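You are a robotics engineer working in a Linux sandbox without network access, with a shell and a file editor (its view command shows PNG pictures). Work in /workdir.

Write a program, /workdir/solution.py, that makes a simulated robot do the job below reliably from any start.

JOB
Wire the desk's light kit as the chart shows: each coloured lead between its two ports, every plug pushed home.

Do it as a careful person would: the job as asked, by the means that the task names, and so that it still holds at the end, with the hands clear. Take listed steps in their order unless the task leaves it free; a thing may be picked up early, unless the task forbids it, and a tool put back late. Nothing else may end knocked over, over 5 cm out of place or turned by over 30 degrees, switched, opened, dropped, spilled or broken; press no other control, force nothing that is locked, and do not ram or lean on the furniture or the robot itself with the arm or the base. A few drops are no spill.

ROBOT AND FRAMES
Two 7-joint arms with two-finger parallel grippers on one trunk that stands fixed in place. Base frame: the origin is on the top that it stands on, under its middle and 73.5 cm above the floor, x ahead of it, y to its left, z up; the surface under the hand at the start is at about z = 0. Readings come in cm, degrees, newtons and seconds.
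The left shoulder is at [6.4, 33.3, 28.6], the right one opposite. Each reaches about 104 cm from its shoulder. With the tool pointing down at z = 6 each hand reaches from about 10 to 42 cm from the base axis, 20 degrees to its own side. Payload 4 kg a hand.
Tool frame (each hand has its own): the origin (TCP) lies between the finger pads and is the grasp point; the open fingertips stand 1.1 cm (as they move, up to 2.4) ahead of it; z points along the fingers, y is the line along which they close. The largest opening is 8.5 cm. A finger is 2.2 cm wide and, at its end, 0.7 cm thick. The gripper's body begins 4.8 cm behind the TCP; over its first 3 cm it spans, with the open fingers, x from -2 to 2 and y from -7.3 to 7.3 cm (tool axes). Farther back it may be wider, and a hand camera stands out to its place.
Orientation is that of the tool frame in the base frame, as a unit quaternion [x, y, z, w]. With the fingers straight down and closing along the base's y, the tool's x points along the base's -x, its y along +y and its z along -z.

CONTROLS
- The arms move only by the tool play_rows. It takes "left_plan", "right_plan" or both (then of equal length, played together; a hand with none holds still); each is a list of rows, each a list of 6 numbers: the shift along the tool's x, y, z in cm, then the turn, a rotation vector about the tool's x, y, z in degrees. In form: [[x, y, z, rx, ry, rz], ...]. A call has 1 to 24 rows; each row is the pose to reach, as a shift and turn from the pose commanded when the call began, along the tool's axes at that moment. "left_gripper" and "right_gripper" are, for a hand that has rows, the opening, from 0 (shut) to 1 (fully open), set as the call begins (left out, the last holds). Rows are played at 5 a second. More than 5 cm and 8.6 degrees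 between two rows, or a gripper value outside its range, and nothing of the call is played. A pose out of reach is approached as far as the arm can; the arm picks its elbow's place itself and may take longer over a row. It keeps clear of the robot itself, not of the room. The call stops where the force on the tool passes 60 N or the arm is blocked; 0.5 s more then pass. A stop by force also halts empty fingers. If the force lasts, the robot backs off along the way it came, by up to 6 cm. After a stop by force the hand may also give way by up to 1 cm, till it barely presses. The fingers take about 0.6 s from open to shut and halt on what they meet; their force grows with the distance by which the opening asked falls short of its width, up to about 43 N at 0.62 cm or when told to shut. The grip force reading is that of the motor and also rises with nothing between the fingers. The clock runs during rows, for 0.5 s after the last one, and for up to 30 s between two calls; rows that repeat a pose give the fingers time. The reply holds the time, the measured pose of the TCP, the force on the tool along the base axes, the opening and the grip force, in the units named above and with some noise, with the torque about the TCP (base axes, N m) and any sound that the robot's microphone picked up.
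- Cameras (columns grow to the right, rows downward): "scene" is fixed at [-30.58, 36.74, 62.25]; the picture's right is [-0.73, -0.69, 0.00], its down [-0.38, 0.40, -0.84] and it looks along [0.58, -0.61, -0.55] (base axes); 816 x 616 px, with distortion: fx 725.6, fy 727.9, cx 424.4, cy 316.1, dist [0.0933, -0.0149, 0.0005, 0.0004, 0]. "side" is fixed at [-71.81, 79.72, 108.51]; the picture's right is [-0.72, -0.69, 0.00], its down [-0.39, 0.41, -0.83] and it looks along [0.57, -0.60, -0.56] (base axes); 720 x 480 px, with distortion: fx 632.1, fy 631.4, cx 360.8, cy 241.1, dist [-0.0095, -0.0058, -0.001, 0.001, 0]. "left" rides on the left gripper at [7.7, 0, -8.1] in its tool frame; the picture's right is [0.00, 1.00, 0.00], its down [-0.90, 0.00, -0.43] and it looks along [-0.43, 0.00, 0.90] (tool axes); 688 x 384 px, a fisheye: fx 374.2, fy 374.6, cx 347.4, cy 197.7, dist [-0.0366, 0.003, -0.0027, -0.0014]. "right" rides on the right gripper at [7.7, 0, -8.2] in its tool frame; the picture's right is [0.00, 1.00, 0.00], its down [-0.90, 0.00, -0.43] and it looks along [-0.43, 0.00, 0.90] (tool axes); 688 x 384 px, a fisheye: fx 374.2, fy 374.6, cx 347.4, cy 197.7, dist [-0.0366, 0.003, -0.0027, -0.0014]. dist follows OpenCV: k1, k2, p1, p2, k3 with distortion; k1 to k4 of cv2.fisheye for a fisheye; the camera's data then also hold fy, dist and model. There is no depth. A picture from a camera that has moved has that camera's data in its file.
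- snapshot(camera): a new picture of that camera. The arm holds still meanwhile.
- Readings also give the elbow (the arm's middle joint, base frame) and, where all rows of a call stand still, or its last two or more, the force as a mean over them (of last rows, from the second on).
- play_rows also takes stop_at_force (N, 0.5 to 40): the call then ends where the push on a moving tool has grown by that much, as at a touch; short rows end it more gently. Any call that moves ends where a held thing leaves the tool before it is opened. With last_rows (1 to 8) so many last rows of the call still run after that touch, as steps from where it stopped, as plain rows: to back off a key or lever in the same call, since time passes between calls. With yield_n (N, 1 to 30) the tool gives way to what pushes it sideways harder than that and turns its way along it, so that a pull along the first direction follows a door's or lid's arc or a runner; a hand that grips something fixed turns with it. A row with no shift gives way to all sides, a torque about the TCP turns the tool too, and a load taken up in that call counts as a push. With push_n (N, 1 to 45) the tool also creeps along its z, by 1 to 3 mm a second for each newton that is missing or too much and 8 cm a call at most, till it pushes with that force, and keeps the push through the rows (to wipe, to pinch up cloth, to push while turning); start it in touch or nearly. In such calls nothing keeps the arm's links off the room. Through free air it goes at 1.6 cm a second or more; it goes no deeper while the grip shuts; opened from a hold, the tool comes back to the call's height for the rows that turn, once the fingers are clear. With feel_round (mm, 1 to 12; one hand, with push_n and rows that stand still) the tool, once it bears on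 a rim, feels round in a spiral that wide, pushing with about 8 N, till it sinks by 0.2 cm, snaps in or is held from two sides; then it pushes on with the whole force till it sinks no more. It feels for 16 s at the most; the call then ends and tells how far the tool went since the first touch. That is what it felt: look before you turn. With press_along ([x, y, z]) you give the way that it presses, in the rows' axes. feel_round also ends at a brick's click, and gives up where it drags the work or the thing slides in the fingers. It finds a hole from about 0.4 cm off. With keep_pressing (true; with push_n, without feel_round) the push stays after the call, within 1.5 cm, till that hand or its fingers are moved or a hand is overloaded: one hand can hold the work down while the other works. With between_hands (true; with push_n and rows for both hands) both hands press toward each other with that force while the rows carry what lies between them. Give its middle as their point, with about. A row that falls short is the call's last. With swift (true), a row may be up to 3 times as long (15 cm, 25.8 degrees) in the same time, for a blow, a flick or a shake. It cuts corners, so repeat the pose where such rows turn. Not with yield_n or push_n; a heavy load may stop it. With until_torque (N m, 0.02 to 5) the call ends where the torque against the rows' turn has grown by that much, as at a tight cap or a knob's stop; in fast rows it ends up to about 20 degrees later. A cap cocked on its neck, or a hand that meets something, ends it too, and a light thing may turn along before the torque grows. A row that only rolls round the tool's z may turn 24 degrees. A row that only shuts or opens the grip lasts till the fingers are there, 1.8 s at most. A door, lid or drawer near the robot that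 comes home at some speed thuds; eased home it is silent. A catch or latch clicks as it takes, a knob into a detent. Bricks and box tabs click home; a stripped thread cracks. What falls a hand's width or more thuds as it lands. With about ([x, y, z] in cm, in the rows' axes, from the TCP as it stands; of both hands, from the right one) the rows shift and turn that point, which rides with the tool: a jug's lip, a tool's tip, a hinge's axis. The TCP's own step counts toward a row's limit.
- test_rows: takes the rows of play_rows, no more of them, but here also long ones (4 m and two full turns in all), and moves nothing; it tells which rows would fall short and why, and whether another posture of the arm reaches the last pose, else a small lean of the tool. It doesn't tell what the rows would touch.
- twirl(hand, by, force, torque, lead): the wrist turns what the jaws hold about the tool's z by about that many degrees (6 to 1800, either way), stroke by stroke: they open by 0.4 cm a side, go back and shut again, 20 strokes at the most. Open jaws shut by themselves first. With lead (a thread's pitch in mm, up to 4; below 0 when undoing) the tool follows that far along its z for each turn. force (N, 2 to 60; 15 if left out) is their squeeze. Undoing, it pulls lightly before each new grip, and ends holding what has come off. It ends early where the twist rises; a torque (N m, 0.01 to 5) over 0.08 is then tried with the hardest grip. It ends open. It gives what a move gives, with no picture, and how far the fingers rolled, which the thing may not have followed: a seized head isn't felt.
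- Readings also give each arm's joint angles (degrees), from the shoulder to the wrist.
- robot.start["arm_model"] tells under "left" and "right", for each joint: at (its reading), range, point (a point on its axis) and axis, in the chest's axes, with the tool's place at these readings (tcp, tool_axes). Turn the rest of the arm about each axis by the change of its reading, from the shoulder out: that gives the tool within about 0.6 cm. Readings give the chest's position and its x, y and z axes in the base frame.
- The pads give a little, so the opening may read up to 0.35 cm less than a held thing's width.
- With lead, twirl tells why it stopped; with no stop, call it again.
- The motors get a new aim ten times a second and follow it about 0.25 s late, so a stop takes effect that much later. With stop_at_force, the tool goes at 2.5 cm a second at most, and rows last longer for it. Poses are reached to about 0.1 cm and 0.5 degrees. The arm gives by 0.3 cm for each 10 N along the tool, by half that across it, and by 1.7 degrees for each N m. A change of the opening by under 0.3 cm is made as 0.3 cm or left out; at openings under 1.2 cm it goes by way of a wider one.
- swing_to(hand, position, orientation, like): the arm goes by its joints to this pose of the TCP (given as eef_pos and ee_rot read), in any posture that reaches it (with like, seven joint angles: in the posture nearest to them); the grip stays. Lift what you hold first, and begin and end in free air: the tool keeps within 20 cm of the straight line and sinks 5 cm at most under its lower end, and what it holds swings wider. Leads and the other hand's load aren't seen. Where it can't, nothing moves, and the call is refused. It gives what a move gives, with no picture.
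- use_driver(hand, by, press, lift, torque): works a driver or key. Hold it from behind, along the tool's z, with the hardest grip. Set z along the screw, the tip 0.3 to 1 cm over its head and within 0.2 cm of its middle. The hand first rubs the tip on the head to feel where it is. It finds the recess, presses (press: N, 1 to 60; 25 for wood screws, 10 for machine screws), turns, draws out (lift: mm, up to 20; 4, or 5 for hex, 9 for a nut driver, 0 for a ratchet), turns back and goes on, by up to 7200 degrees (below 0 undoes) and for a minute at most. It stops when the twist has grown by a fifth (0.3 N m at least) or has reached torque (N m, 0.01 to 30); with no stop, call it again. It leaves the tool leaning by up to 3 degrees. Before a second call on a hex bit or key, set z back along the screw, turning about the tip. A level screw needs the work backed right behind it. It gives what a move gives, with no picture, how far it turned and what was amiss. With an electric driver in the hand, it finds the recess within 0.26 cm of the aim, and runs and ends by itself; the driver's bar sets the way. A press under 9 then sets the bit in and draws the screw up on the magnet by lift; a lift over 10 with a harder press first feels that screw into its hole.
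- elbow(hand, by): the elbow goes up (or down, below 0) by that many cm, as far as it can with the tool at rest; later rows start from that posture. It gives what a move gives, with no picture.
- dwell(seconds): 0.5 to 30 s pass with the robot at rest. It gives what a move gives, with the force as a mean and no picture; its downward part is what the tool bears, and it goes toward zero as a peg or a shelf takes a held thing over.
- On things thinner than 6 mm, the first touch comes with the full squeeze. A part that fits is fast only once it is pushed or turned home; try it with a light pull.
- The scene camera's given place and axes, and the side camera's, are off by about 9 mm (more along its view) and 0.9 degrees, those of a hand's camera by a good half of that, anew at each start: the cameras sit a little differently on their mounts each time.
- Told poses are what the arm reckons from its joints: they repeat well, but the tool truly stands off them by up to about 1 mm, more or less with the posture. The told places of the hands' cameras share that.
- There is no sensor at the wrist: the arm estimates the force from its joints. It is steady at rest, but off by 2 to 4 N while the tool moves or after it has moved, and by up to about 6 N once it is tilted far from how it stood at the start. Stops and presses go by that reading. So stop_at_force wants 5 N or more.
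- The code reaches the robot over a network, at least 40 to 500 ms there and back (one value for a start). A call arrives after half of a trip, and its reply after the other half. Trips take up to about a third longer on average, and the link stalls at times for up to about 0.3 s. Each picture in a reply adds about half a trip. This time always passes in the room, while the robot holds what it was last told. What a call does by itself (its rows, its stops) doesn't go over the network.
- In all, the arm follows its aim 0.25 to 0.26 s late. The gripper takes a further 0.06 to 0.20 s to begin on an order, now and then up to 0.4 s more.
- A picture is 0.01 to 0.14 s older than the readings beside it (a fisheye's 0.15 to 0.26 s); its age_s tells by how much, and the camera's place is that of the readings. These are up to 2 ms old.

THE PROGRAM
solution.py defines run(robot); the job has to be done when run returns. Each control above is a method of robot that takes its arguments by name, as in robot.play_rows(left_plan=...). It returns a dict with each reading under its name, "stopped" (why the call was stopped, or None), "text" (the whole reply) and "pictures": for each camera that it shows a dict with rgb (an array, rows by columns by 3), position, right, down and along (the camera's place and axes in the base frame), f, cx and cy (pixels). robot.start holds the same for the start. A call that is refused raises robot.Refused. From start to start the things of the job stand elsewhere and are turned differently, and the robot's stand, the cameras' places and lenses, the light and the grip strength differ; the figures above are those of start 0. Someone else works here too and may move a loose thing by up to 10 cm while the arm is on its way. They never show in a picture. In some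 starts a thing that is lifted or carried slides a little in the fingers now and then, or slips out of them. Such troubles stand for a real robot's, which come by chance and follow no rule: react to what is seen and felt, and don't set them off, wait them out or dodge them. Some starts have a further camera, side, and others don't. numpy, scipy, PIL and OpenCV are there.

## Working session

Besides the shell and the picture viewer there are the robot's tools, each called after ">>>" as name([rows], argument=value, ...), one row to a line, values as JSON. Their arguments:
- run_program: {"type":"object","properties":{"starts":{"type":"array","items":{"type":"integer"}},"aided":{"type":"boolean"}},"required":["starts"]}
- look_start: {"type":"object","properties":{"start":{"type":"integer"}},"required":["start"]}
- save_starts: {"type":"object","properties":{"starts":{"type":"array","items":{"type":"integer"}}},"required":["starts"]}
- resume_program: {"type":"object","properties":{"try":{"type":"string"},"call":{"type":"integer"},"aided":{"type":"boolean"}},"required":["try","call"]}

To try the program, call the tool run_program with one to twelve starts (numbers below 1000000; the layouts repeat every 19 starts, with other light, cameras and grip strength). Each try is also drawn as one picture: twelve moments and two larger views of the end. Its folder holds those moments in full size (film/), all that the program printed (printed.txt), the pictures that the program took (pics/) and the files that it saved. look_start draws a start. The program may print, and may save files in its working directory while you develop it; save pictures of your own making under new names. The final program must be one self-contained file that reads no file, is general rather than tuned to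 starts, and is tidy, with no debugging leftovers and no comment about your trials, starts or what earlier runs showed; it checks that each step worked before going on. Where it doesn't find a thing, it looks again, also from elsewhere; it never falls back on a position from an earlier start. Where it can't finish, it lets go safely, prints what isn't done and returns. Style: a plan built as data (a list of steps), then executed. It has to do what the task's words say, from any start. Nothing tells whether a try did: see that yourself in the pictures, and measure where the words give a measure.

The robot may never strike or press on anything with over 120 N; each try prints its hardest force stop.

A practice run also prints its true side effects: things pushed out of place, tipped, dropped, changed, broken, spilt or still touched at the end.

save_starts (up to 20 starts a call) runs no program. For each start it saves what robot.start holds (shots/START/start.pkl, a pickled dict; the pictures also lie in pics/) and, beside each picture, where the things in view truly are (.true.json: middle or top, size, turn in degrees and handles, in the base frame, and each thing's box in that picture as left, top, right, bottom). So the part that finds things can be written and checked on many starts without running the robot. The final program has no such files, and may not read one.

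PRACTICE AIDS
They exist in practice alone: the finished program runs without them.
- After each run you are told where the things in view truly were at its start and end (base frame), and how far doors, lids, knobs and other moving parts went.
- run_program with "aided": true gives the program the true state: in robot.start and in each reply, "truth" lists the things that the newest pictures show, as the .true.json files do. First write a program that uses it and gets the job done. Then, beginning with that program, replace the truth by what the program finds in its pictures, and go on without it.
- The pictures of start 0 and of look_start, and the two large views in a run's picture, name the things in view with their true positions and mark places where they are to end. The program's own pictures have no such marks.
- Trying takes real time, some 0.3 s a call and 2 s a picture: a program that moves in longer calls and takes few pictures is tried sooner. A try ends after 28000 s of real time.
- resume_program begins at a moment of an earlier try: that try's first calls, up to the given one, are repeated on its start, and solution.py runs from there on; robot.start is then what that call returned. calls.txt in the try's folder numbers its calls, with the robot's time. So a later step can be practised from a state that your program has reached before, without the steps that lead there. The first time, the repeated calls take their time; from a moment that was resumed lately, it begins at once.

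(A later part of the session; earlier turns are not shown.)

>>> run_program(starts=[629,631,633,635,637,640,641,642,643,645,647,684])

```text
start 629: the program ran to its end; ended at 550 s after 276 calls; force stops 0; side effects: none; picture: runs/043_start629/film.png
truly, at the start (base frame, cm): black lead middle [27.3, 5.8, 0.3]; black plug middle [29.4, 18.1, 0.6], turned -14.0 degrees; black plug middle [30.6, -6.2, 0.6], turned -160.0 degrees; red lead middle [11.0, -6.7, 0.4]; red plug middle [11.2, 5.8, 0.7], turned -5.0 degrees; red plug middle [16.3, -18.0, 0.7], turned -150.0 degrees; yellow lead middle [13.4, -20.1, 0.3]; yellow plug middle [18.4, -8.7, 0.7], turned -28.0 degrees; yellow plug middle [13.7, -32.6, 0.7], turned -174.0 degrees; blue lead middle [22.2, -24.7, 0.3]; blue plug middle [24.1, -12.3, 0.7], turned -13.0 degrees; blue plug middle [25.8, -36.6, 0.7], turned -159.0 degrees; amber bulb middle [41.5, -51.3, 4.7], turned -90.0 degrees; white bulb middle [33.5, -51.3, 4.7], turned -90.0 degrees; amber bulb middle [25.5, -51.3, 4.7], turned -90.0 degrees; end cap middle [42.5, -57.8, 1.4], turned -90.0 degrees
truly, at the end (base frame, cm): black lead middle [23.9, 11.6, 2.8]; black plug middle [31.0, 16.0, 3.7], turned -90.0 degrees; black plug middle [31.0, 7.2, 3.6], turned -90.0 degrees; red lead middle [23.9, -2.6, 3.0]; red plug middle [31.0, 1.2, 3.7], turned -90.0 degrees; red plug middle [31.0, -6.5, 3.7], turned -90.0 degrees; yellow lead middle [24.1, -16.3, 3.0]; yellow plug middle [31.0, -11.0, 3.7], turned -89.0 degrees; yellow plug middle [31.0, -22.0, 3.7], turned -89.0 degrees; blue lead middle [24.4, -21.8, 2.8]; blue plug middle [31.0, -15.5, 3.7], turned -89.0 degrees; blue plug middle [31.0, -28.1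, 3.7], turned -90.0 degrees; amber bulb middle [25.5, -51.3, 4.7], turned -90.0 degrees; white bulb middle [33.5, -51.3, 4.7], turned -90.0 degrees; white bulb middle [17.5, -51.3, 4.7], turned -90.0 degrees; amber bulb middle [41.5, -51.3, 4.7], turned -90.0 degrees
All four leads are wired as the chart shows, with every plug home.

start 631: the program ran to its end; ended at 559 s after 298 calls; force stops 0; side effects: none; picture: runs/043_start631/film.png
truly, at the start (base frame, cm): black lead middle [15.2, -5.8, 0.3]; black plug middle [23.5, 3.5, 0.6], turned -46.0 degrees; black plug middle [11.7, -17.8, 0.6], turned 168.0 degrees; red lead middle [9.0, -6.1, 0.3]; red plug middle [16.2, 4.1, 0.7], turned -40.0 degrees; red plug middle [6.9, -18.4, 0.7], turned 175.0 degrees; yellow lead middle [16.4, -16.0, 0.3]; yellow plug middle [19.4, -3.9, 0.7], turned -19.0 degrees; yellow plug middle [18.8, -28.3, 0.7], turned -164.0 degrees; blue lead middle [20.8, -25.5, 0.3]; blue plug middle [26.4, -14.7, 0.7], turned -33.0 degrees; blue plug middle [19.6, -38.1, 0.7], turned -179.0 degrees; white bulb middle [33.5, -51.3, 4.7], turned -90.0 degrees; amber bulb middle [41.5, -51.3, 4.7], turned -90.0 degrees; amber bulb middle [25.5, -51.3, 4.7], turned -90.0 degrees; castor socket middle [33.0, 25.0, 2.0], turned -90.0 degrees
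truly, at the end (base frame, cm): black lead middle [24.0, 12.1, 2.9]; black plug middle [31.0, 16.0, 3.7], turned -90.0 degrees; black plug middle [31.0, 7.2, 3.7], turned -90.0 degrees; red lead middle [23.9, -2.6, 3.0]; red plug middle [31.0, 1.2, 3.7], turned -90.0 degrees; red plug middle [31.0, -6.5, 3.7], turned -90.0 degrees; yellow lead middle [24.1, -16.5, 3.1]; yellow plug middle [31.0, -11.0, 3.7], turned -90.0 degrees; yellow plug middle [31.0, -22.0, 3.7], turned -90.0 degrees; blue lead middle [24.5, -21.0, 3.0]; blue plug middle [31.0, -15.5, 3.7], turned -90.0 degrees; blue plug middle [31.0, -28.1, 3.7], turned -90.0 degrees; amber bulb middle [25.5, -51.3, 4.7], turned -90.0 degrees; white bulb middle [33.5, -51.3, 4.7], turned -90.0 degrees; white bulb middle [17.5, -51.3, 4.7], turned -90.0 degrees; amber bulb middle [41.5, -51.3, 4.7], turned -90.0 degrees
take_aim: the arm can't follow the corrected way
All four leads are wired as the chart shows, with every plug home.

start 633: the program ran to its end; ended at 636 s after 292 calls; force stops 0; side effects: none; picture: runs/043_start633/film.png
truly, at the start (base frame, cm): black lead middle [27.8, 6.2, 0.3]; black plug middle [30.5, 18.4, 0.6], turned -17.0 degrees; black plug middle [30.6, -6.0, 0.6], turned -163.0 degrees; red lead middle [18.4, 9.3, 0.3]; red plug middle [21.3, 21.4, 0.7], turned -18.0 degrees; red plug middle [20.9, -3.0, 0.7], turned -164.0 degrees; yellow lead middle [15.3, -25.3, 0.3]; yellow plug middle [14.4, -12.9, 0.7], turned 0.0 degrees; yellow plug middle [21.4, -36.2, 0.7], turned -146.0 degrees; blue lead middle [25.9, -25.3, 0.3]; blue plug middle [29.5, -13.3, 0.7], turned -22.0 degrees; blue plug middle [27.7, -37.6, 0.7], turned -167.0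 degrees; amber bulb middle [41.5, -51.3, 4.7], turned -90.0 degrees; white bulb middle [33.5, -51.3, 4.7], turned -90.0 degrees; end cap middle [42.5, -57.8, 1.4], turned -90.0 degrees; amber bulb middle [25.5, -51.3, 4.7], turned -90.0 degrees
truly, at the end (base frame, cm): black lead middle [23.9, 11.7, 3.0]; black plug middle [31.0, 16.0, 3.7], turned -90.0 degrees; black plug middle [31.0, 7.2, 3.7], turned -90.0 degrees; red lead middle [23.9, -2.6, 3.0]; red plug middle [31.0, 1.2, 3.7], turned -90.0 degrees; red plug middle [31.0, -6.5, 3.7], turned -90.0 degrees; yellow lead middle [24.1, -16.5, 3.0]; yellow plug middle [31.0, -11.0, 3.7], turned -90.0 degrees; yellow plug middle [31.0, -22.0, 3.7], turned -90.0 degrees; blue lead middle [24.4, -21.8, 2.9]; blue plug middle [31.0, -15.5, 3.7], turned -90.0 degrees; blue plug middle [31.0, -28.1, 3.7], turned -90.0 degrees; amber bulb middle [25.5, -51.3, 4.7], turned -90.0 degrees; white bulb middle [33.5, -51.3, 4.7], turned -90.0 degrees; white bulb middle [17.5, -51.3, 4.7], turned -90.0 degrees; amber bulb middle [41.5, -51.3, 4.7], turned -90.0 degrees
All four leads are wired as the chart shows, with every plug home.

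start 635: the program ran to its end; ended at 760 s after 306 calls; force stops 0; side effects: none; picture: runs/043_start635/film.png
truly, at the start (base frame, cm): black lead middle [27.5, -8.2, 0.3]; black plug middle [30.1, 3.9, 0.6], turned -17.0 degrees; black plug middle [30.4, -20.4, 0.6], turned -162.0 degrees; red lead middle [11.8, -13.7, 0.3]; red plug middle [16.7, -2.2, 0.7], turned -27.0 degrees; red plug middle [12.4, -26.2, 0.7], turned -173.0 degrees; yellow lead middle [14.5, -31.5, 0.3]; yellow plug middle [19.5, -20.1, 0.7], turned -28.0 degrees; yellow plug middle [15.0, -44.0, 0.7], turned -173.0 degrees; blue lead middle [24.8, -40.7, 0.3]; blue plug middle [26.5, -28.3, 0.7], turned -12.0 degrees; blue plug middle [28.7, -52.5, 0.7], turned -158.0 degrees; amber bulb middle [41.5, -66.3, 4.7], turned -90.0 degrees; white bulb middle [33.5, -66.3, 4.7], turned -90.0 degrees; end cap middle [42.5, -72.8, 1.4], turned -90.0 degrees; castor socket middle [33.0, 10.0, 2.0], turned -90.0 degrees
truly, at the end (base frame, cm): black lead middle [23.9, -3.4, 3.0]; black plug middle [31.0, 1.0, 3.7], turned -90.0 degrees; black plug middle [31.0, -7.8, 3.7], turned -90.0 degrees; red lead middle [23.9, -17.4, 2.8]; red plug middle [31.0, -13.8, 3.7], turned -90.0 degrees; red plug middle [31.0, -21.5, 3.7], turned -90.0 degrees; yellow lead middle [24.1, -31.4, 3.1]; yellow plug middle [31.0, -26.0, 3.7], turned -90.0 degrees; yellow plug middle [31.0, -37.0, 3.7], turned -90.0 degrees; blue lead middle [24.4, -36.8, 2.9]; blue plug middle [31.0, -30.5, 3.7], turned -90.0 degrees; blue plug middle [31.0, -43.1, 3.7], turned -90.0 degrees; amber bulb middle [25.5, -66.3, 4.7], turned -90.0 degrees; white bulb middle [33.5, -66.3, 4.7], turned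 -90.0 degrees; white bulb middle [17.5, -66.3, 4.7], turned -90.0 degrees; castor holder middle [29.8, 61.7, 1.7], turned -90.0 degrees
All four leads are wired as the chart shows, with every plug home.

start 637: the program ran to its end; ended at 533 s after 281 calls; force stops 0; side effects: none; picture: runs/043_start637/film.png
truly, at the start (base frame, cm): black lead middle [12.2, 0.8, 0.3]; black plug middle [13.8, 13.2, 0.6], turned -10.0 degrees; black plug middle [15.9, -11.1, 0.7], turned -158.0 degrees; red lead middle [18.4, 6.2, 0.3]; red plug middle [18.1, 18.7, 0.7], turned -3.0 degrees; red plug middle [24.0, -4.9, 0.7], turned -149.0 degrees; yellow lead middle [14.2, -15.3, 0.3]; yellow plug middle [17.9, -3.4, 0.7], turned -22.0 degrees; yellow plug middle [15.9, -27.7, 0.7], turned -168.0 degrees; blue lead middle [22.8, -26.0, 0.3]; blue plug middle [26.1, -13.9, 0.7], turned -20.0 degrees; blue plug middle [24.9, -38.3, 0.7], turned -166.0 degrees; amber bulb middle [41.5, -51.3, 4.7], turned -90.0 degrees; white bulb middle [33.5, -51.3, 4.7], turned -90.0 degrees; amber bulb middle [25.5, -51.3, 4.7], turned -90.0 degrees; end cap middle [42.5, -57.8, 1.4], turned -90.0 degrees
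truly, at the end (base frame, cm): black lead middle [23.9, 11.6, 2.9]; black plug middle [31.0, 16.0, 3.7], turned -90.0 degrees; black plug middle [31.0, 7.2, 3.7], turned -90.0 degrees; red lead middle [23.9, -3.0, 2.9]; red plug middle [31.0, 1.2, 3.7], turned -90.0 degrees; red plug middle [31.0, -6.5, 3.7], turned -90.0 degrees; yellow lead middle [24.1, -16.4, 3.0]; yellow plug middle [31.0, -11.0, 3.7], turned -90.0 degrees; yellow plug middle [31.0, -22.0, 3.7], turned -90.0 degrees; blue lead middle [24.4, -21.9, 2.9]; blue plug middle [31.0, -15.5, 3.7], turned -90.0 degrees; blue plug middle [31.0, -28.1, 3.7], turned -90.0 degrees; amber bulb middle [25.5, -51.3, 4.7], turned -90.0 degrees; white bulb middle [33.5, -51.3, 4.7], turned -90.0 degrees; white bulb middle [17.5, -51.3, 4.7], turned -90.0 degrees; amber bulb middle [41.5, -51.3, 4.7], turned -90.0 degrees
All four leads are wired as the chart shows, with every plug home.

start 640: the program ran to its end; ended at 504 s after 266 calls; force stops 0; side effects: none; picture: runs/043_start640/film.png
truly, at the start (base frame, cm): black lead middle [15.0, -2.2, 1.0]; black plug middle [17.3, 10.0, 0.6], turned -15.0 degrees; black plug middle [18.0, -14.3, 0.6], turned -161.0 degrees; red lead middle [18.3, 5.2, 0.3]; red plug middle [20.4, 17.7, 0.7], turned -15.0 degrees; red plug middle [21.2, -6.7, 0.7], turned -161.0 degrees; yellow lead middle [14.8, -17.8, 0.3]; yellow plug middle [14.9, -5.3, 0.7], turned -5.0 degrees; yellow plug middle [20.1, -29.2, 0.7], turned -151.0 degrees; blue lead middle [25.4, -22.5, 0.3]; blue plug middle [30.1, -10.9, 0.7], turned -27.0 degrees; blue plug middle [26.2, -35.0, 0.7], turned -172.0 degrees; amber bulb middle [41.5, -51.3, 4.7],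 turned -90.0 degrees; white bulb middle [33.5, -51.3, 4.7], turned -90.0 degrees; amber bulb middle [25.5, -51.3, 4.7], turned -90.0 degrees; end cap middle [42.5, -57.8, 1.4], turned -90.0 degrees
truly, at the end (base frame, cm): black lead middle [23.9, 11.7, 3.7]; black plug middle [31.0, 16.0, 3.7], turned -90.0 degrees; black plug middle [31.0, 7.2, 3.7], turned -90.0 degrees; red lead middle [24.0, -3.4, 3.0]; red plug middle [31.0, 1.2, 3.7], turned -90.0 degrees; red plug middle [31.0, -6.5, 3.7], turned -90.0 degrees; yellow lead middle [24.1, -16.5, 3.0]; yellow plug middle [31.0, -11.0, 3.7], turned -90.0 degrees; yellow plug middle [31.0, -22.0, 3.7], turned -90.0 degrees; blue lead middle [24.4, -21.9, 2.9]; blue plug middle [31.0, -15.5, 3.7], turned -90.0 degrees; blue plug middle [31.0, -28.1, 3.7], turned -90.0 degrees; amber bulb middle [25.5, -51.3, 4.7], turned -90.0 degrees; white bulb middle [33.5, -51.3, 4.7], turned -90.0 degrees; white bulb middle [17.5, -51.3, 4.7], turned -90.0 degrees; amber bulb middle [41.5, -51.3, 4.7], turned -90.0 degrees
All four leads are wired as the chart shows, with every plug home.

start 641: the program ran to its end; ended at 513 s after 276 calls; force stops 0; side effects: none; picture: runs/043_start641/film.png
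truly, at the start (base frame, cm): black lead middle [26.9, 1.7, 0.3]; black plug middle [29.7, 13.9, 0.6], turned -17.0 degrees; black plug middle [29.6, -10.5, 0.6], turned -163.0 degrees; red lead middle [10.8, -6.0, 0.3]; red plug middle [16.2, 5.3, 0.7], turned -30.0 degrees; red plug middle [10.8, -18.5, 0.7], turned -176.0 degrees; yellow lead middle [13.5, -20.5, 0.3]; yellow plug middle [15.4, -8.2, 0.7], turned -13.0 degrees; yellow plug middle [17.1, -32.5, 0.7], turned -159.0 degrees; blue lead middle [25.0, -29.0, 0.3]; blue plug middle [29.5, -17.3, 0.7], turned -26.0 degrees; blue plug middle [25.9, -41.4, 0.7], turned -171.0 degrees; amber bulb middle [41.5, -56.3, 4.7], turned -90.0 degrees; white bulb middle [33.5, -56.3, 4.7], turned -90.0 degrees; end cap middle [42.5, -62.8, 1.4], turned -90.0 degrees; amber bulb middle [25.5, -56.3, 4.7], turned -90.0 degrees
truly, at the end (base frame, cm): black lead middle [23.9, 6.6, 3.0]; black plug middle [31.0, 11.0, 3.7], turned -90.0 degrees; black plug middle [31.0, 2.2, 3.7], turned -90.0 degrees; red lead middle [23.9, -7.6, 3.0]; red plug middle [31.0, -3.8, 3.7], turned -90.0 degrees; red plug middle [31.0, -11.5, 3.7], turned -90.0 degrees; yellow lead middle [24.1, -21.5, 3.0]; yellow plug middle [31.0, -16.0, 3.7], turned -90.0 degrees; yellow plug middle [31.0, -27.0, 3.7], turned -90.0 degrees; blue lead middle [24.4, -26.9, 2.9]; blue plug middle [31.0, -20.5, 3.7], turned -90.0 degrees; blue plug middle [31.0, -33.1, 3.7], turned -90.0 degrees; amber bulb middle [25.5, -56.3, 4.7], turned -90.0 degrees; white bulb middle [33.5, -56.3, 4.7], turned -90.0 degrees; white bulb middle [17.5, -56.3, 4.7], turned -90.0 degrees; amber bulb middle [41.5, -56.3, 4.7], turned -90.0 degrees
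All four leads are wired as the chart shows, with every plug home.

start 642: the program ran to its end; ended at 784 s after 331 calls; force stops 0; side effects: none; picture: runs/043_start642/film.png
truly, at the start (base frame, cm): black lead middle [21.9, -3.8, 0.3]; black plug middle [25.0, 8.3, 0.6], turned -19.0 degrees; black plug middle [24.3, -16.0, 0.6], turned -164.0 degrees; red lead middle [8.2, -7.5, 0.3]; red plug middle [7.9, 5.0, 0.7], turned -3.0 degrees; red plug middle [13.9, -18.7, 0.7], turned -149.0 degrees; yellow lead middle [16.1, -35.8, 0.3]; yellow plug middle [18.9, -23.6, 0.7], turned -17.0 degrees; yellow plug middle [18.9, -48.0, 0.7], turned -163.0 degrees; blue lead middle [22.5, -36.9, 0.3]; blue plug middle [24.8, -24.6, 0.7], turned -15.0 degrees; blue plug middle [25.7, -49.0, 0.7], turned -161.0 degrees; amber bulb middle [36.5, -61.3, 4.7], turned -90.0 degrees; white bulb middle [28.5, -61.3, 4.7], turned -90.0 degrees; amber bulb middle [20.5, -61.3, 4.7], turned -90.0 degrees; end cap middle [37.5, -67.8, 1.4], turned -90.0 degrees
truly, at the end (base frame, cm): black lead middle [18.9, 1.6, 3.0]; black plug middle [26.0, 6.0, 3.7], turned -90.0 degrees; black plug middle [26.0, -2.8, 3.7], turned -90.0 degrees; red lead middle [18.9, -12.9, 2.8]; red plug middle [26.0, -8.8, 3.7], turned -90.0 degrees; red plug middle [26.0, -16.5, 3.7], turned -90.0 degrees; yellow lead middle [19.1, -26.8, 3.1]; yellow plug middle [26.0, -21.0, 3.7], turned -90.0 degrees; yellow plug middle [26.0, -32.0, 3.7], turned -90.0 degrees; blue lead middle [19.4, -31.9, 2.8]; blue plug middle [26.0, -25.5, 3.7], turned -90.0 degrees; blue plug middle [26.0, -38.1, 3.7], turned -90.0 degrees; white bulb middle [28.5, -61.3, 4.7], turned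 -90.0 degrees; amber bulb middle [20.5, -61.3, 4.7], turned -90.0 degrees; amber bulb middle [36.5, -61.3, 4.7], turned -90.0 degrees; white bulb middle [12.5, -61.3, 4.7], turned -90.0 degrees
All four leads are wired as the chart shows, with every plug home.

start 643: the program ran to its end; ended at 1059 s after 472 calls; force stops 0; side effects: none; picture: runs/043_start643/film.png
truly, at the start (base frame, cm): black lead middle [14.4, 2.3, 0.3]; black plug middle [15.3, 14.7, 0.6], turned -9.0 degrees; black plug middle [18.9, -9.4, 0.6], turned -156.0 degrees; red lead middle [10.7, -3.3, 0.5]; red plug middle [18.2, 6.6, 0.7], turned -43.0 degrees; red plug middle [8.4, -15.5, 0.7], turned 173.0 degrees; yellow lead middle [13.2, -22.4, 0.3]; yellow plug middle [12.9, -9.9, 0.7], turned -3.0 degrees; yellow plug middle [18.7, -33.6, 0.7], turned -149.0 degrees; blue lead middle [24.7, -25.3, 0.3]; blue plug middle [25.5, -12.8, 0.7], turned -8.0 degrees; blue plug middle [29.4, -36.9, 0.7], turned -154.0 degrees; amber bulb middle [41.5, -51.3, 4.7], turned -90.0 degrees; white bulb middle [33.5, -51.3, 4.7], turned -90.0 degrees; amber bulb middle [25.5, -51.3, 4.7], turned -90.0 degrees; end cap middle [42.5, -57.8, 1.4], turned -90.0 degrees
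truly, at the end (base frame, cm): black lead middle [23.9, 11.6, 3.9]; black plug middle [31.0, 16.0, 3.7], turned -90.0 degrees; black plug middle [31.0, 7.2, 3.7], turned -90.0 degrees; red lead middle [24.0, -2.9, 3.5]; red plug middle [31.0, 1.2, 3.7], turned -90.0 degrees; red plug middle [31.0, -6.5, 3.7], turned -89.0 degrees; yellow lead middle [24.1, -16.5, 2.9]; yellow plug middle [31.0, -11.0, 3.6], turned -90.0 degrees; yellow plug middle [31.0, -22.0, 3.7], turned -90.0 degrees; blue lead middle [24.4, -21.8, 2.8]; blue plug middle [31.0, -15.5, 3.7], turned -90.0 degrees; blue plug middle [31.0, -28.1, 3.7], turned -90.0 degrees; amber bulb middle [25.5, -51.3, 4.7], turned -90.0 degrees; white bulb middle [33.5, -51.3, 4.7], turned -90.0 degrees; white bulb middle [17.5, -51.3, 4.7], turned -90.0 degrees; amber bulb middle [41.5, -51.3, 4.7], turned -90.0 degrees
push_home: the plug slid in the fingers instead of going in
pinch: the fingers did not close on what they were meant to
pinch: the fingers did not close on what they were meant to
pinch: the fingers did not close on what they were meant to
pinch: the fingers did not close on what they were meant to
pinch: the fingers did not close on what they were meant to
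pinch: the fingers did not close on what they were meant to
All four leads are wired as the chart shows, with every plug home.

start 645: the program ran to its end; ended at 643 s after 336 calls; force stops 0; side effects: none; picture: runs/043_start645/film.png
truly, at the start (base frame, cm): black lead middle [26.5, -3.4, 0.3]; black plug middle [28.5, 8.9, 0.6], turned -14.0 degrees; black plug middle [30.1, -15.4, 0.6], turned -159.0 degrees; red lead middle [15.7, -3.6, 0.3]; red plug middle [21.4, 7.5, 0.7], turned -32.0 degrees; red plug middle [15.3, -16.1, 0.7], turned -177.0 degrees; yellow lead middle [17.3, -32.0, 0.3]; yellow plug middle [22.2, -20.5, 0.7], turned -28.0 degrees; yellow plug middle [17.8, -44.5, 0.7], turned -173.0 degrees; blue lead middle [24.6, -35.0, 0.3]; blue plug middle [28.5, -23.2, 0.7], turned -23.0 degrees; blue plug middle [26.1, -47.4, 0.7], turned -169.0 degrees; amber bulb middle [41.5, -61.3, 4.7], turned -90.0 degrees; white bulb middle [33.5, -61.3, 4.7], turned -90.0 degrees; amber bulb middle [25.5, -61.3, 4.7], turned -90.0 degrees; end cap middle [42.5, -67.8, 1.4], turned -90.0 degrees
truly, at the end (base frame, cm): black lead middle [23.9, 1.6, 3.0]; black plug middle [31.0, 6.0, 3.7], turned -90.0 degrees; black plug middle [31.0, -2.8, 3.7], turned -90.0 degrees; red lead middle [23.9, -12.8, 2.8]; red plug middle [31.0, -8.8, 3.7], turned -90.0 degrees; red plug middle [31.0, -16.5, 3.7], turned -90.0 degrees; yellow lead middle [24.1, -26.2, 3.0]; yellow plug middle [31.0, -21.0, 3.7], turned -90.0 degrees; yellow plug middle [31.0, -32.0, 3.7], turned -90.0 degrees; blue lead middle [24.4, -31.9, 2.8]; blue plug middle [31.0, -25.5, 3.7], turned -90.0 degrees; blue plug middle [31.0, -38.1, 3.7],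 turned -90.0 degrees; amber bulb middle [25.5, -61.3, 4.7], turned -90.0 degrees; white bulb middle [33.5, -61.3, 4.7], turned -90.0 degrees; white bulb middle [17.5, -61.3, 4.7], turned -90.0 degrees; amber bulb middle [41.5, -61.3, 4.7], turned -90.0 degrees
All four leads are wired as the chart shows, with every plug home.

start 647: the program ran to its end; ended at 592 s after 318 calls; force stops 0; side effects: none; picture: runs/043_start647/film.png
truly, at the start (base frame, cm): black lead middle [13.1, -7.1, 0.3]; black plug middle [14.0, 5.4, 0.6], turned -9.0 degrees; black plug middle [17.6, -18.7, 0.6], turned -154.0 degrees; red lead middle [15.7, 3.5, 0.3]; red plug middle [19.4, 15.6, 0.7], turned -22.0 degrees; red plug middle [17.2, -8.6, 0.7], turned -168.0 degrees; yellow lead middle [27.4, -17.5, 0.3]; yellow plug middle [30.0, -5.3, 0.7], turned -16.0 degrees; yellow plug middle [30.3, -29.7, 0.7], turned -162.0 degrees; blue lead middle [25.9, -26.1, 0.4]; blue plug middle [28.1, -13.7, 0.7], turned -13.0 degrees; blue plug middle [29.0, -38.2, 0.7], turned -161.0 degrees; amber bulb middle [41.5, -51.3, 4.7], turned -90.0 degrees; white bulb middle [33.5, -51.3, 4.7], turned -90.0 degrees; amber bulb middle [25.5, -51.3, 4.7], turned -90.0 degrees; bulb holder middle [29.5, -51.3, 1.3], turned -90.0 degrees
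truly, at the end (base frame, cm): black lead middle [23.9, 11.6, 2.6]; black plug middle [31.0, 16.0, 3.6], turned -90.0 degrees; black plug middle [31.0, 7.2, 3.6], turned -90.0 degrees; red lead middle [24.1, -3.0, 3.0]; red plug middle [31.0, 1.2, 3.7], turned -90.0 degrees; red plug middle [31.0, -6.5, 3.7], turned -90.0 degrees; yellow lead middle [24.1, -16.5, 2.8]; yellow plug middle [31.0, -11.0, 3.7], turned -90.0 degrees; yellow plug middle [31.0, -22.0, 3.7], turned -90.0 degrees; blue lead middle [24.3, -21.8, 3.1]; blue plug middle [31.0, -15.5, 3.7], turned -90.0 degrees; blue plug middle [31.0, -28.1, 3.7], turned -90.0 degrees; amber bulb middle [25.5, -51.3, 4.7], turned -90.0 degrees; white bulb middle [33.5, -51.3, 4.7], turned -90.0 degrees; white bulb middle [17.5, -51.3, 4.7], turned -90.0 degrees; amber bulb middle [41.5, -51.3, 4.7], turned -90.0 degrees
All four leads are wired as the chart shows, with every plug home.

start 684: the program ran to its end; ended at 719 s after 347 calls; force stops 0; side effects: none; picture: runs/043_start684/film.png
truly, at the start (base frame, cm): black lead middle [15.4, -0.6, 0.3]; black plug middle [17.2, 11.8, 0.6], turned -13.0 degrees; black plug middle [19.2, -12.5, 0.6], turned -158.0 degrees; red lead middle [21.1, 1.2, 0.3]; red plug middle [23.9, 13.4, 0.7], turned -17.0 degrees; red plug middle [23.9, -11.0, 0.7], turned -163.0 degrees; yellow lead middle [18.2, -31.8, 0.3]; yellow plug middle [20.0, -19.5, 0.7], turned -12.0 degrees; yellow plug middle [22.0, -43.8, 0.7], turned -158.0 degrees; blue lead middle [26.5, -16.4, 0.3]; blue plug middle [29.9, -4.3, 0.7], turned -20.0 degrees; blue plug middle [28.7, -28.7, 0.7], turned -166.0 degrees; amber bulb middle [41.5, -56.3, 4.7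], turned -90.0 degrees; white bulb middle [33.5, -56.3, 4.7], turned -90.0 degrees; amber bulb middle [25.5, -56.3, 4.7], turned -90.0 degrees; end cap middle [42.5, -62.8, 1.4], turned -90.0 degrees
truly, at the end (base frame, cm): black lead middle [23.9, 6.6, 3.0]; black plug middle [31.0, 11.0, 3.7], turned -90.0 degrees; black plug middle [31.0, 2.2, 3.7], turned -90.0 degrees; red lead middle [23.9, -7.6, 3.0]; red plug middle [31.0, -3.8, 3.7], turned -90.0 degrees; red plug middle [31.0, -11.5, 3.7], turned -90.0 degrees; yellow lead middle [24.1, -21.5, 3.1]; yellow plug middle [31.0, -16.0, 3.7], turned -90.0 degrees; yellow plug middle [31.0, -27.0, 3.7], turned -90.0 degrees; blue lead middle [26.5, -27.6, 3.0]; blue plug middle [31.0, -20.5, 3.7], turned -90.0 degrees; blue plug middle [31.0, -33.1, 3.7], turned -90.0 degrees; amber bulb middle [25.5, -56.3, 4.7], turned -90.0 degrees; white bulb middle [33.5, -56.3, 4.7], turned -90.0 degrees; white bulb middle [17.5, -56.3, 4.7], turned -90.0 degrees; amber bulb middle [41.5, -56.3, 4.7], turned -90.0 degrees
All four leads are wired as the chart shows, with every plug home.
```

View /workdir/runs/043_start643/film.png

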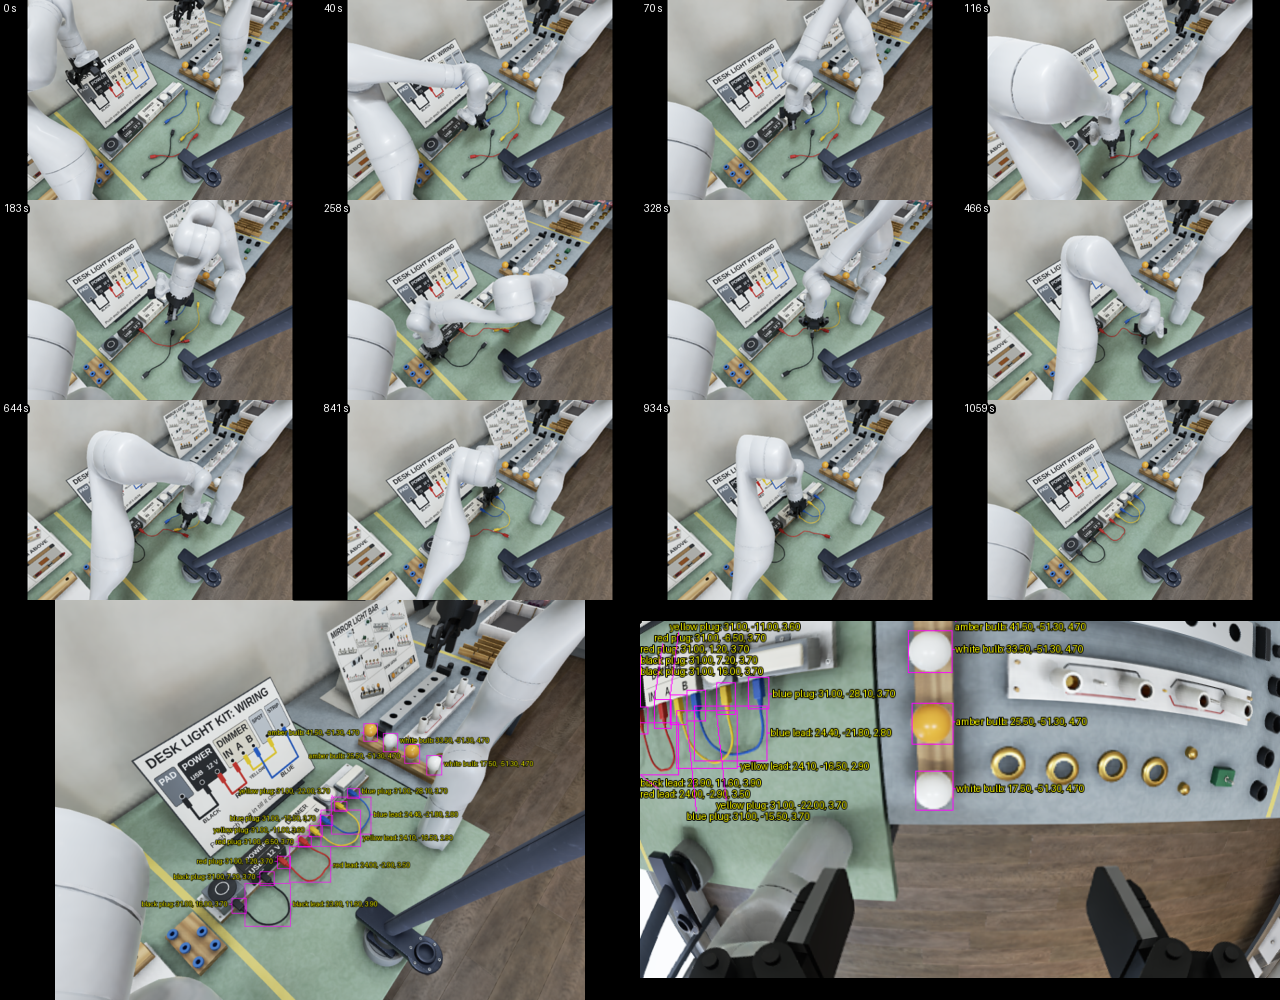

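View /workdir/runs/043_start684/film.png

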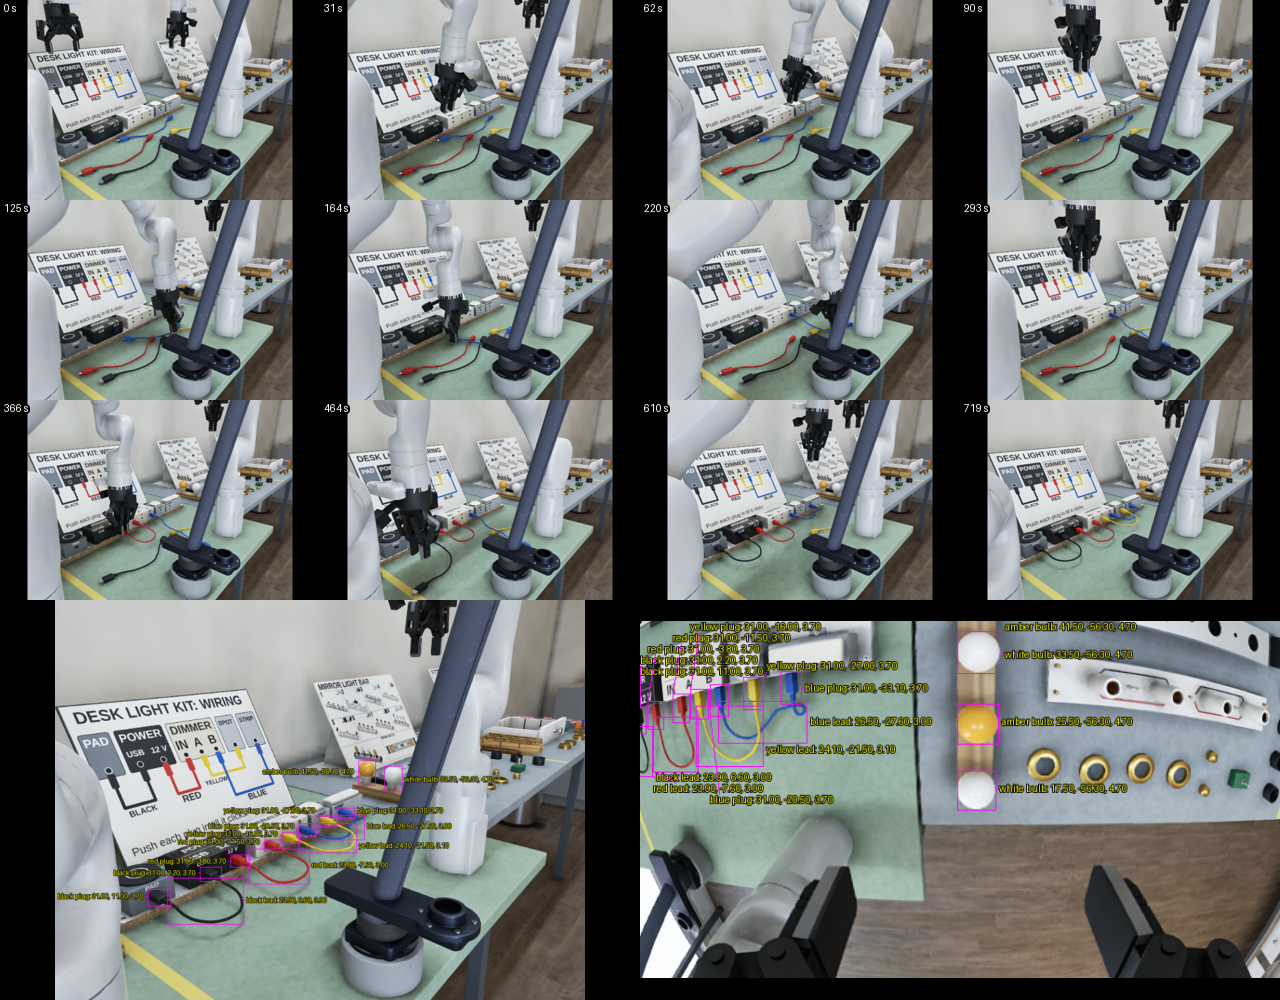

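```bash
cd /workdir; ls runs/043_start643 runs/043_start643/pics | head -120; grep -nE "gripper|snap" runs/043_start643/calls.txt | head -5; cat runs/043_start643/printed.txt
```

```text
runs/043_start643:
calls.txt
film
film.png
pics
printed.txt
solution.py

runs/043_start643/pics:
000_left.json
000_left.png
000_right.json
000_right.png
000_scene.json
000_scene.png
000_side.json
000_side.png
009_left.json
009_left.png
013_left.json
013_left.png
016_left.json
016_left.png
018_left.json
018_left.png
021_left.json
021_left.png
023_left.json
023_left.png
026_left.json
026_left.png
036_right.json
036_right.png
038_right.json
038_right.png
041_right.json
041_right.png
043_right.json
043_right.png
046_right.json
046_right.png
048_right.json
048_right.png
057_left.json
057_left.png
060_left.json
060_left.png
065_left.json
065_left.png
075_left.json
075_left.png
090_left.json
090_left.png
092_left.json
092_left.png
101_right.json
101_right.png
119_right.json
119_right.png
121_right.json
121_right.png
135_right.json
135_right.png
143_right.json
143_right.png
167_right.json
167_right.png
169_right.json
169_right.png
174_right.json
174_right.png
183_right.json
183_right.png
197_right.json
197_right.png
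199_right.json
199_right.png
203_right.json
203_right.png
211_right.json
211_right.png
225_right.json
225_right.png
227_right.json
227_right.png
235_left.json
235_left.png
250_left.json
250_left.png
252_left.json
252_left.png
257_left.json
257_left.png
270_left.json
270_left.png
272_left.json
272_left.png
276_left.json
276_left.png
289_left.json
289_left.png
291_left.json
291_left.png
296_left.json
296_left.png
309_left.json
309_left.png
311_left.json
311_left.png
315_left.json
315_left.png
328_left.json
328_left.png
330_left.json
330_left.png
334_left.json
334_left.png
342_left.json
342_left.png
355_left.json
7:7 17.6 s snapshot
10:10 25.9 s snapshot
12:12 28.5 s snapshot
14:14 31.4 s snapshot
16:16 34.2 s snapshot
push_home: the plug slid in the fingers instead of going in
pinch: the fingers did not close on what they were meant to
pinch: the fingers did not close on what they were meant to
pinch: the fingers did not close on what they were meant to
pinch: the fingers did not close on what they were meant to
pinch: the fingers did not close on what they were meant to
pinch: the fingers did not close on what they were meant to
All four leads are wired as the chart shows, with every plug home.
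```

```bash
cd /workdir; ls runs/043_start643/pics/*.png | sed 's/.*\///' | tr '\n' ' '; cat mont.py; sed -n 222,345p runs/043_start643/calls.txt | cut -c1-150
```

```text
000_left.png 000_right.png 000_scene.png 000_side.png 009_left.png 013_left.png 016_left.png 018_left.png 021_left.png 023_left.png 026_left.png 036_right.png 038_right.png 041_right.png 043_right.png 046_right.png 048_right.png 057_left.png 060_left.png 065_left.png 075_left.png 090_left.png 092_left.png 101_right.png 119_right.png 121_right.png 135_right.png 143_right.png 167_right.png 169_right.png 174_right.png 183_right.png 197_right.png 199_right.png 203_right.png 211_right.png 225_right.png 227_right.png 235_left.png 250_left.png 252_left.png 257_left.png 270_left.png 272_left.png 276_left.png 289_left.png 291_left.png 296_left.png 309_left.png 311_left.png 315_left.png 328_left.png 330_left.png 334_left.png 342_left.png 355_left.png 357_left.png 362_left.png 368_left.png 381_left.png 384_left.png 388_left.png 401_left.png 403_left.png 407_left.png 414_left.png 428_left.png 430_left.png 434_left.png 449_left.png 451_left.png 455_left.png 462_left.png 476_left.png 478_left.png 482_left.png 495_left.png 497_left.png 501_left.png 508_left.png 522_left.png 524_left.png import pickle,numpy as np,cv2
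ims=[]
for i in range(19):
    s=pickle.load(open(f'shots/{i}/start.pkl','rb'))
    im=s['pictures']['scene']['rgb'][:,:,::-1].copy()
    print(i,im.shape,list(s['pictures']),s['left_eef_pos'],s['right_eef_pos'],s['pictures']['scene']['position'],s['pictures']['left']['rgb'].shape,s['pictures']['left']['f'], s['chest position'])
    im=cv2.resize(im,(816,616))
    cv2.putText(im,str(i),(10,40),0,1.2,(0,0,255),3)
    ims.append(im)
ims.append(ims[0]*0)
for k in range(5):
    a=ims[4*k:4*k+4]
    cv2.imwrite(f'v/m{k}.png',np.vstack([np.hstack(a[:2]),np.hstack(a[2:])]))
222 513.0 s test_rows
223 514.4 s play_rows
224 522.1 s swing_to
225 523.9 s play_rows
226 524.2 s snapshot
227 527.7 s swing_to
228 528.0 s snapshot
229 535.6 s play_rows
230 543.3 s swing_to
231 543.7 s test_rows
232 544.0 s snapshot
233 544.7 s test_rows
234 545.9 s play_rows
235 550.0 s play_rows
236 551.6 s play_rows
237 553.4 s play_rows
238 555.1 s play_rows
239 556.3 s play_rows
240 556.7 s test_rows
241 558.1 s play_rows
242 565.8 s swing_to
243 567.8 s play_rows
244 568.1 s snapshot
245 571.6 s swing_to
246 571.9 s snapshot
247 579.7 s play_rows
248 587.4 s swing_to
249 587.8 s test_rows
250 588.0 s snapshot
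251 588.6 s test_rows
252 589.8 s play_rows
253 594.0 s play_rows
254 595.6 s play_rows
255 597.2 s play_rows
256 598.8 s play_rows
257 600.0 s play_rows
258 600.5 s test_rows
259 601.9 s play_rows
260 609.6 s swing_to
261 611.6 s play_rows
262 611.9 s snapshot
263 615.5 s swing_to
264 615.8 s snapshot
265 623.3 s play_rows
266 631.0 s swing_to
267 631.3 s test_rows
268 631.6 s snapshot
269 632.2 s test_rows
270 633.4 s play_rows
271 637.6 s play_rows
272 639.2 s play_rows
273 640.9 s play_rows
274 642.4 s play_rows
275 643.6 s play_rows
276 644.0 s test_rows
277 645.3 s play_rows
278 653.1 s swing_to
279 655.0 s play_rows
280 655.3 s snapshot
281 658.8 s swing_to
282 659.2 s snapshot
283 666.5 s play_rows
284 671.2 s swing_to
285 671.5 s test_rows
286 671.8 s snapshot
287 672.4 s test_rows
288 673.6 s play_rows
289 677.7 s play_rows
290 679.5 s play_rows
291 685.1 s play_rows
292 686.3 s play_rows
293 686.6 s snapshot
294 687.1 s test_rows
295 689.6 s play_rows
296 692.3 s play_rows
297 695.7 s play_rows
298 696.8 s play_rows
299 698.4 s play_rows
300 700.0 s play_rows
301 701.0 s play_rows
302 701.4 s test_rows
303 702.8 s play_rows
304 704.9 s swing_to
305 706.8 s play_rows
306 707.1 s snapshot
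307 710.7 s swing_to
308 711.0 s snapshot
309 718.1 s play_rows
310 721.7 s swing_to
311 722.0 s test_rows
312 722.3 s snapshot
313 722.8 s test_rows
314 724.0 s play_rows
315 728.1 s play_rows
316 729.7 s play_rows
317 734.9 s play_rows
318 735.3 s snapshot
319 735.8 s test_rows
320 738.2 s play_rows
321 740.9 s play_rows
322 744.4 s play_rows
323 745.4 s play_rows
324 747.3 s play_rows
325 748.9 s play_rows
326 749.9 s play_rows
327 750.3 s test_rows
328 751.9 s play_rows
329 754.0 s swing_to
330 755.8 s play_rows
331 756.1 s snapshot
332 759.7 s swing_to
333 760.0 s snapshot
334 766.2 s play_rows
335 773.9 s swing_to
336 774.2 s test_rows
337 774.6 s snapshot
338 775.2 s test_rows
339 776.4 s play_rows
340 780.4 s play_rows
341 782.2 s play_rows
342 784.0 s play_rows
343 785.6 s play_rows
344 786.8 s play_rows
345 787.2 s test_rows
```

```bash
cd /workdir; python - <<'E'
from PIL import Image, ImageDraw
names=['225_right','235_left','250_left','257_left','270_left','276_left','289_left','296_left','309_left','315_left','328_left','334_left']
W,H=688,384
im=Image.new('RGB',(W*3,H*4))
for k,n in enumerate(names):
    p=Image.open(f'runs/043_start643/pics/{n}.png').convert('RGB')
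    ImageDraw.Draw(p).text((5,5),n,fill=(255,0,255))
    im.paste(p,(W*(k%3),H*(k//3)))
im.save('v/m643.png')
E
```

```text
(no output)
```

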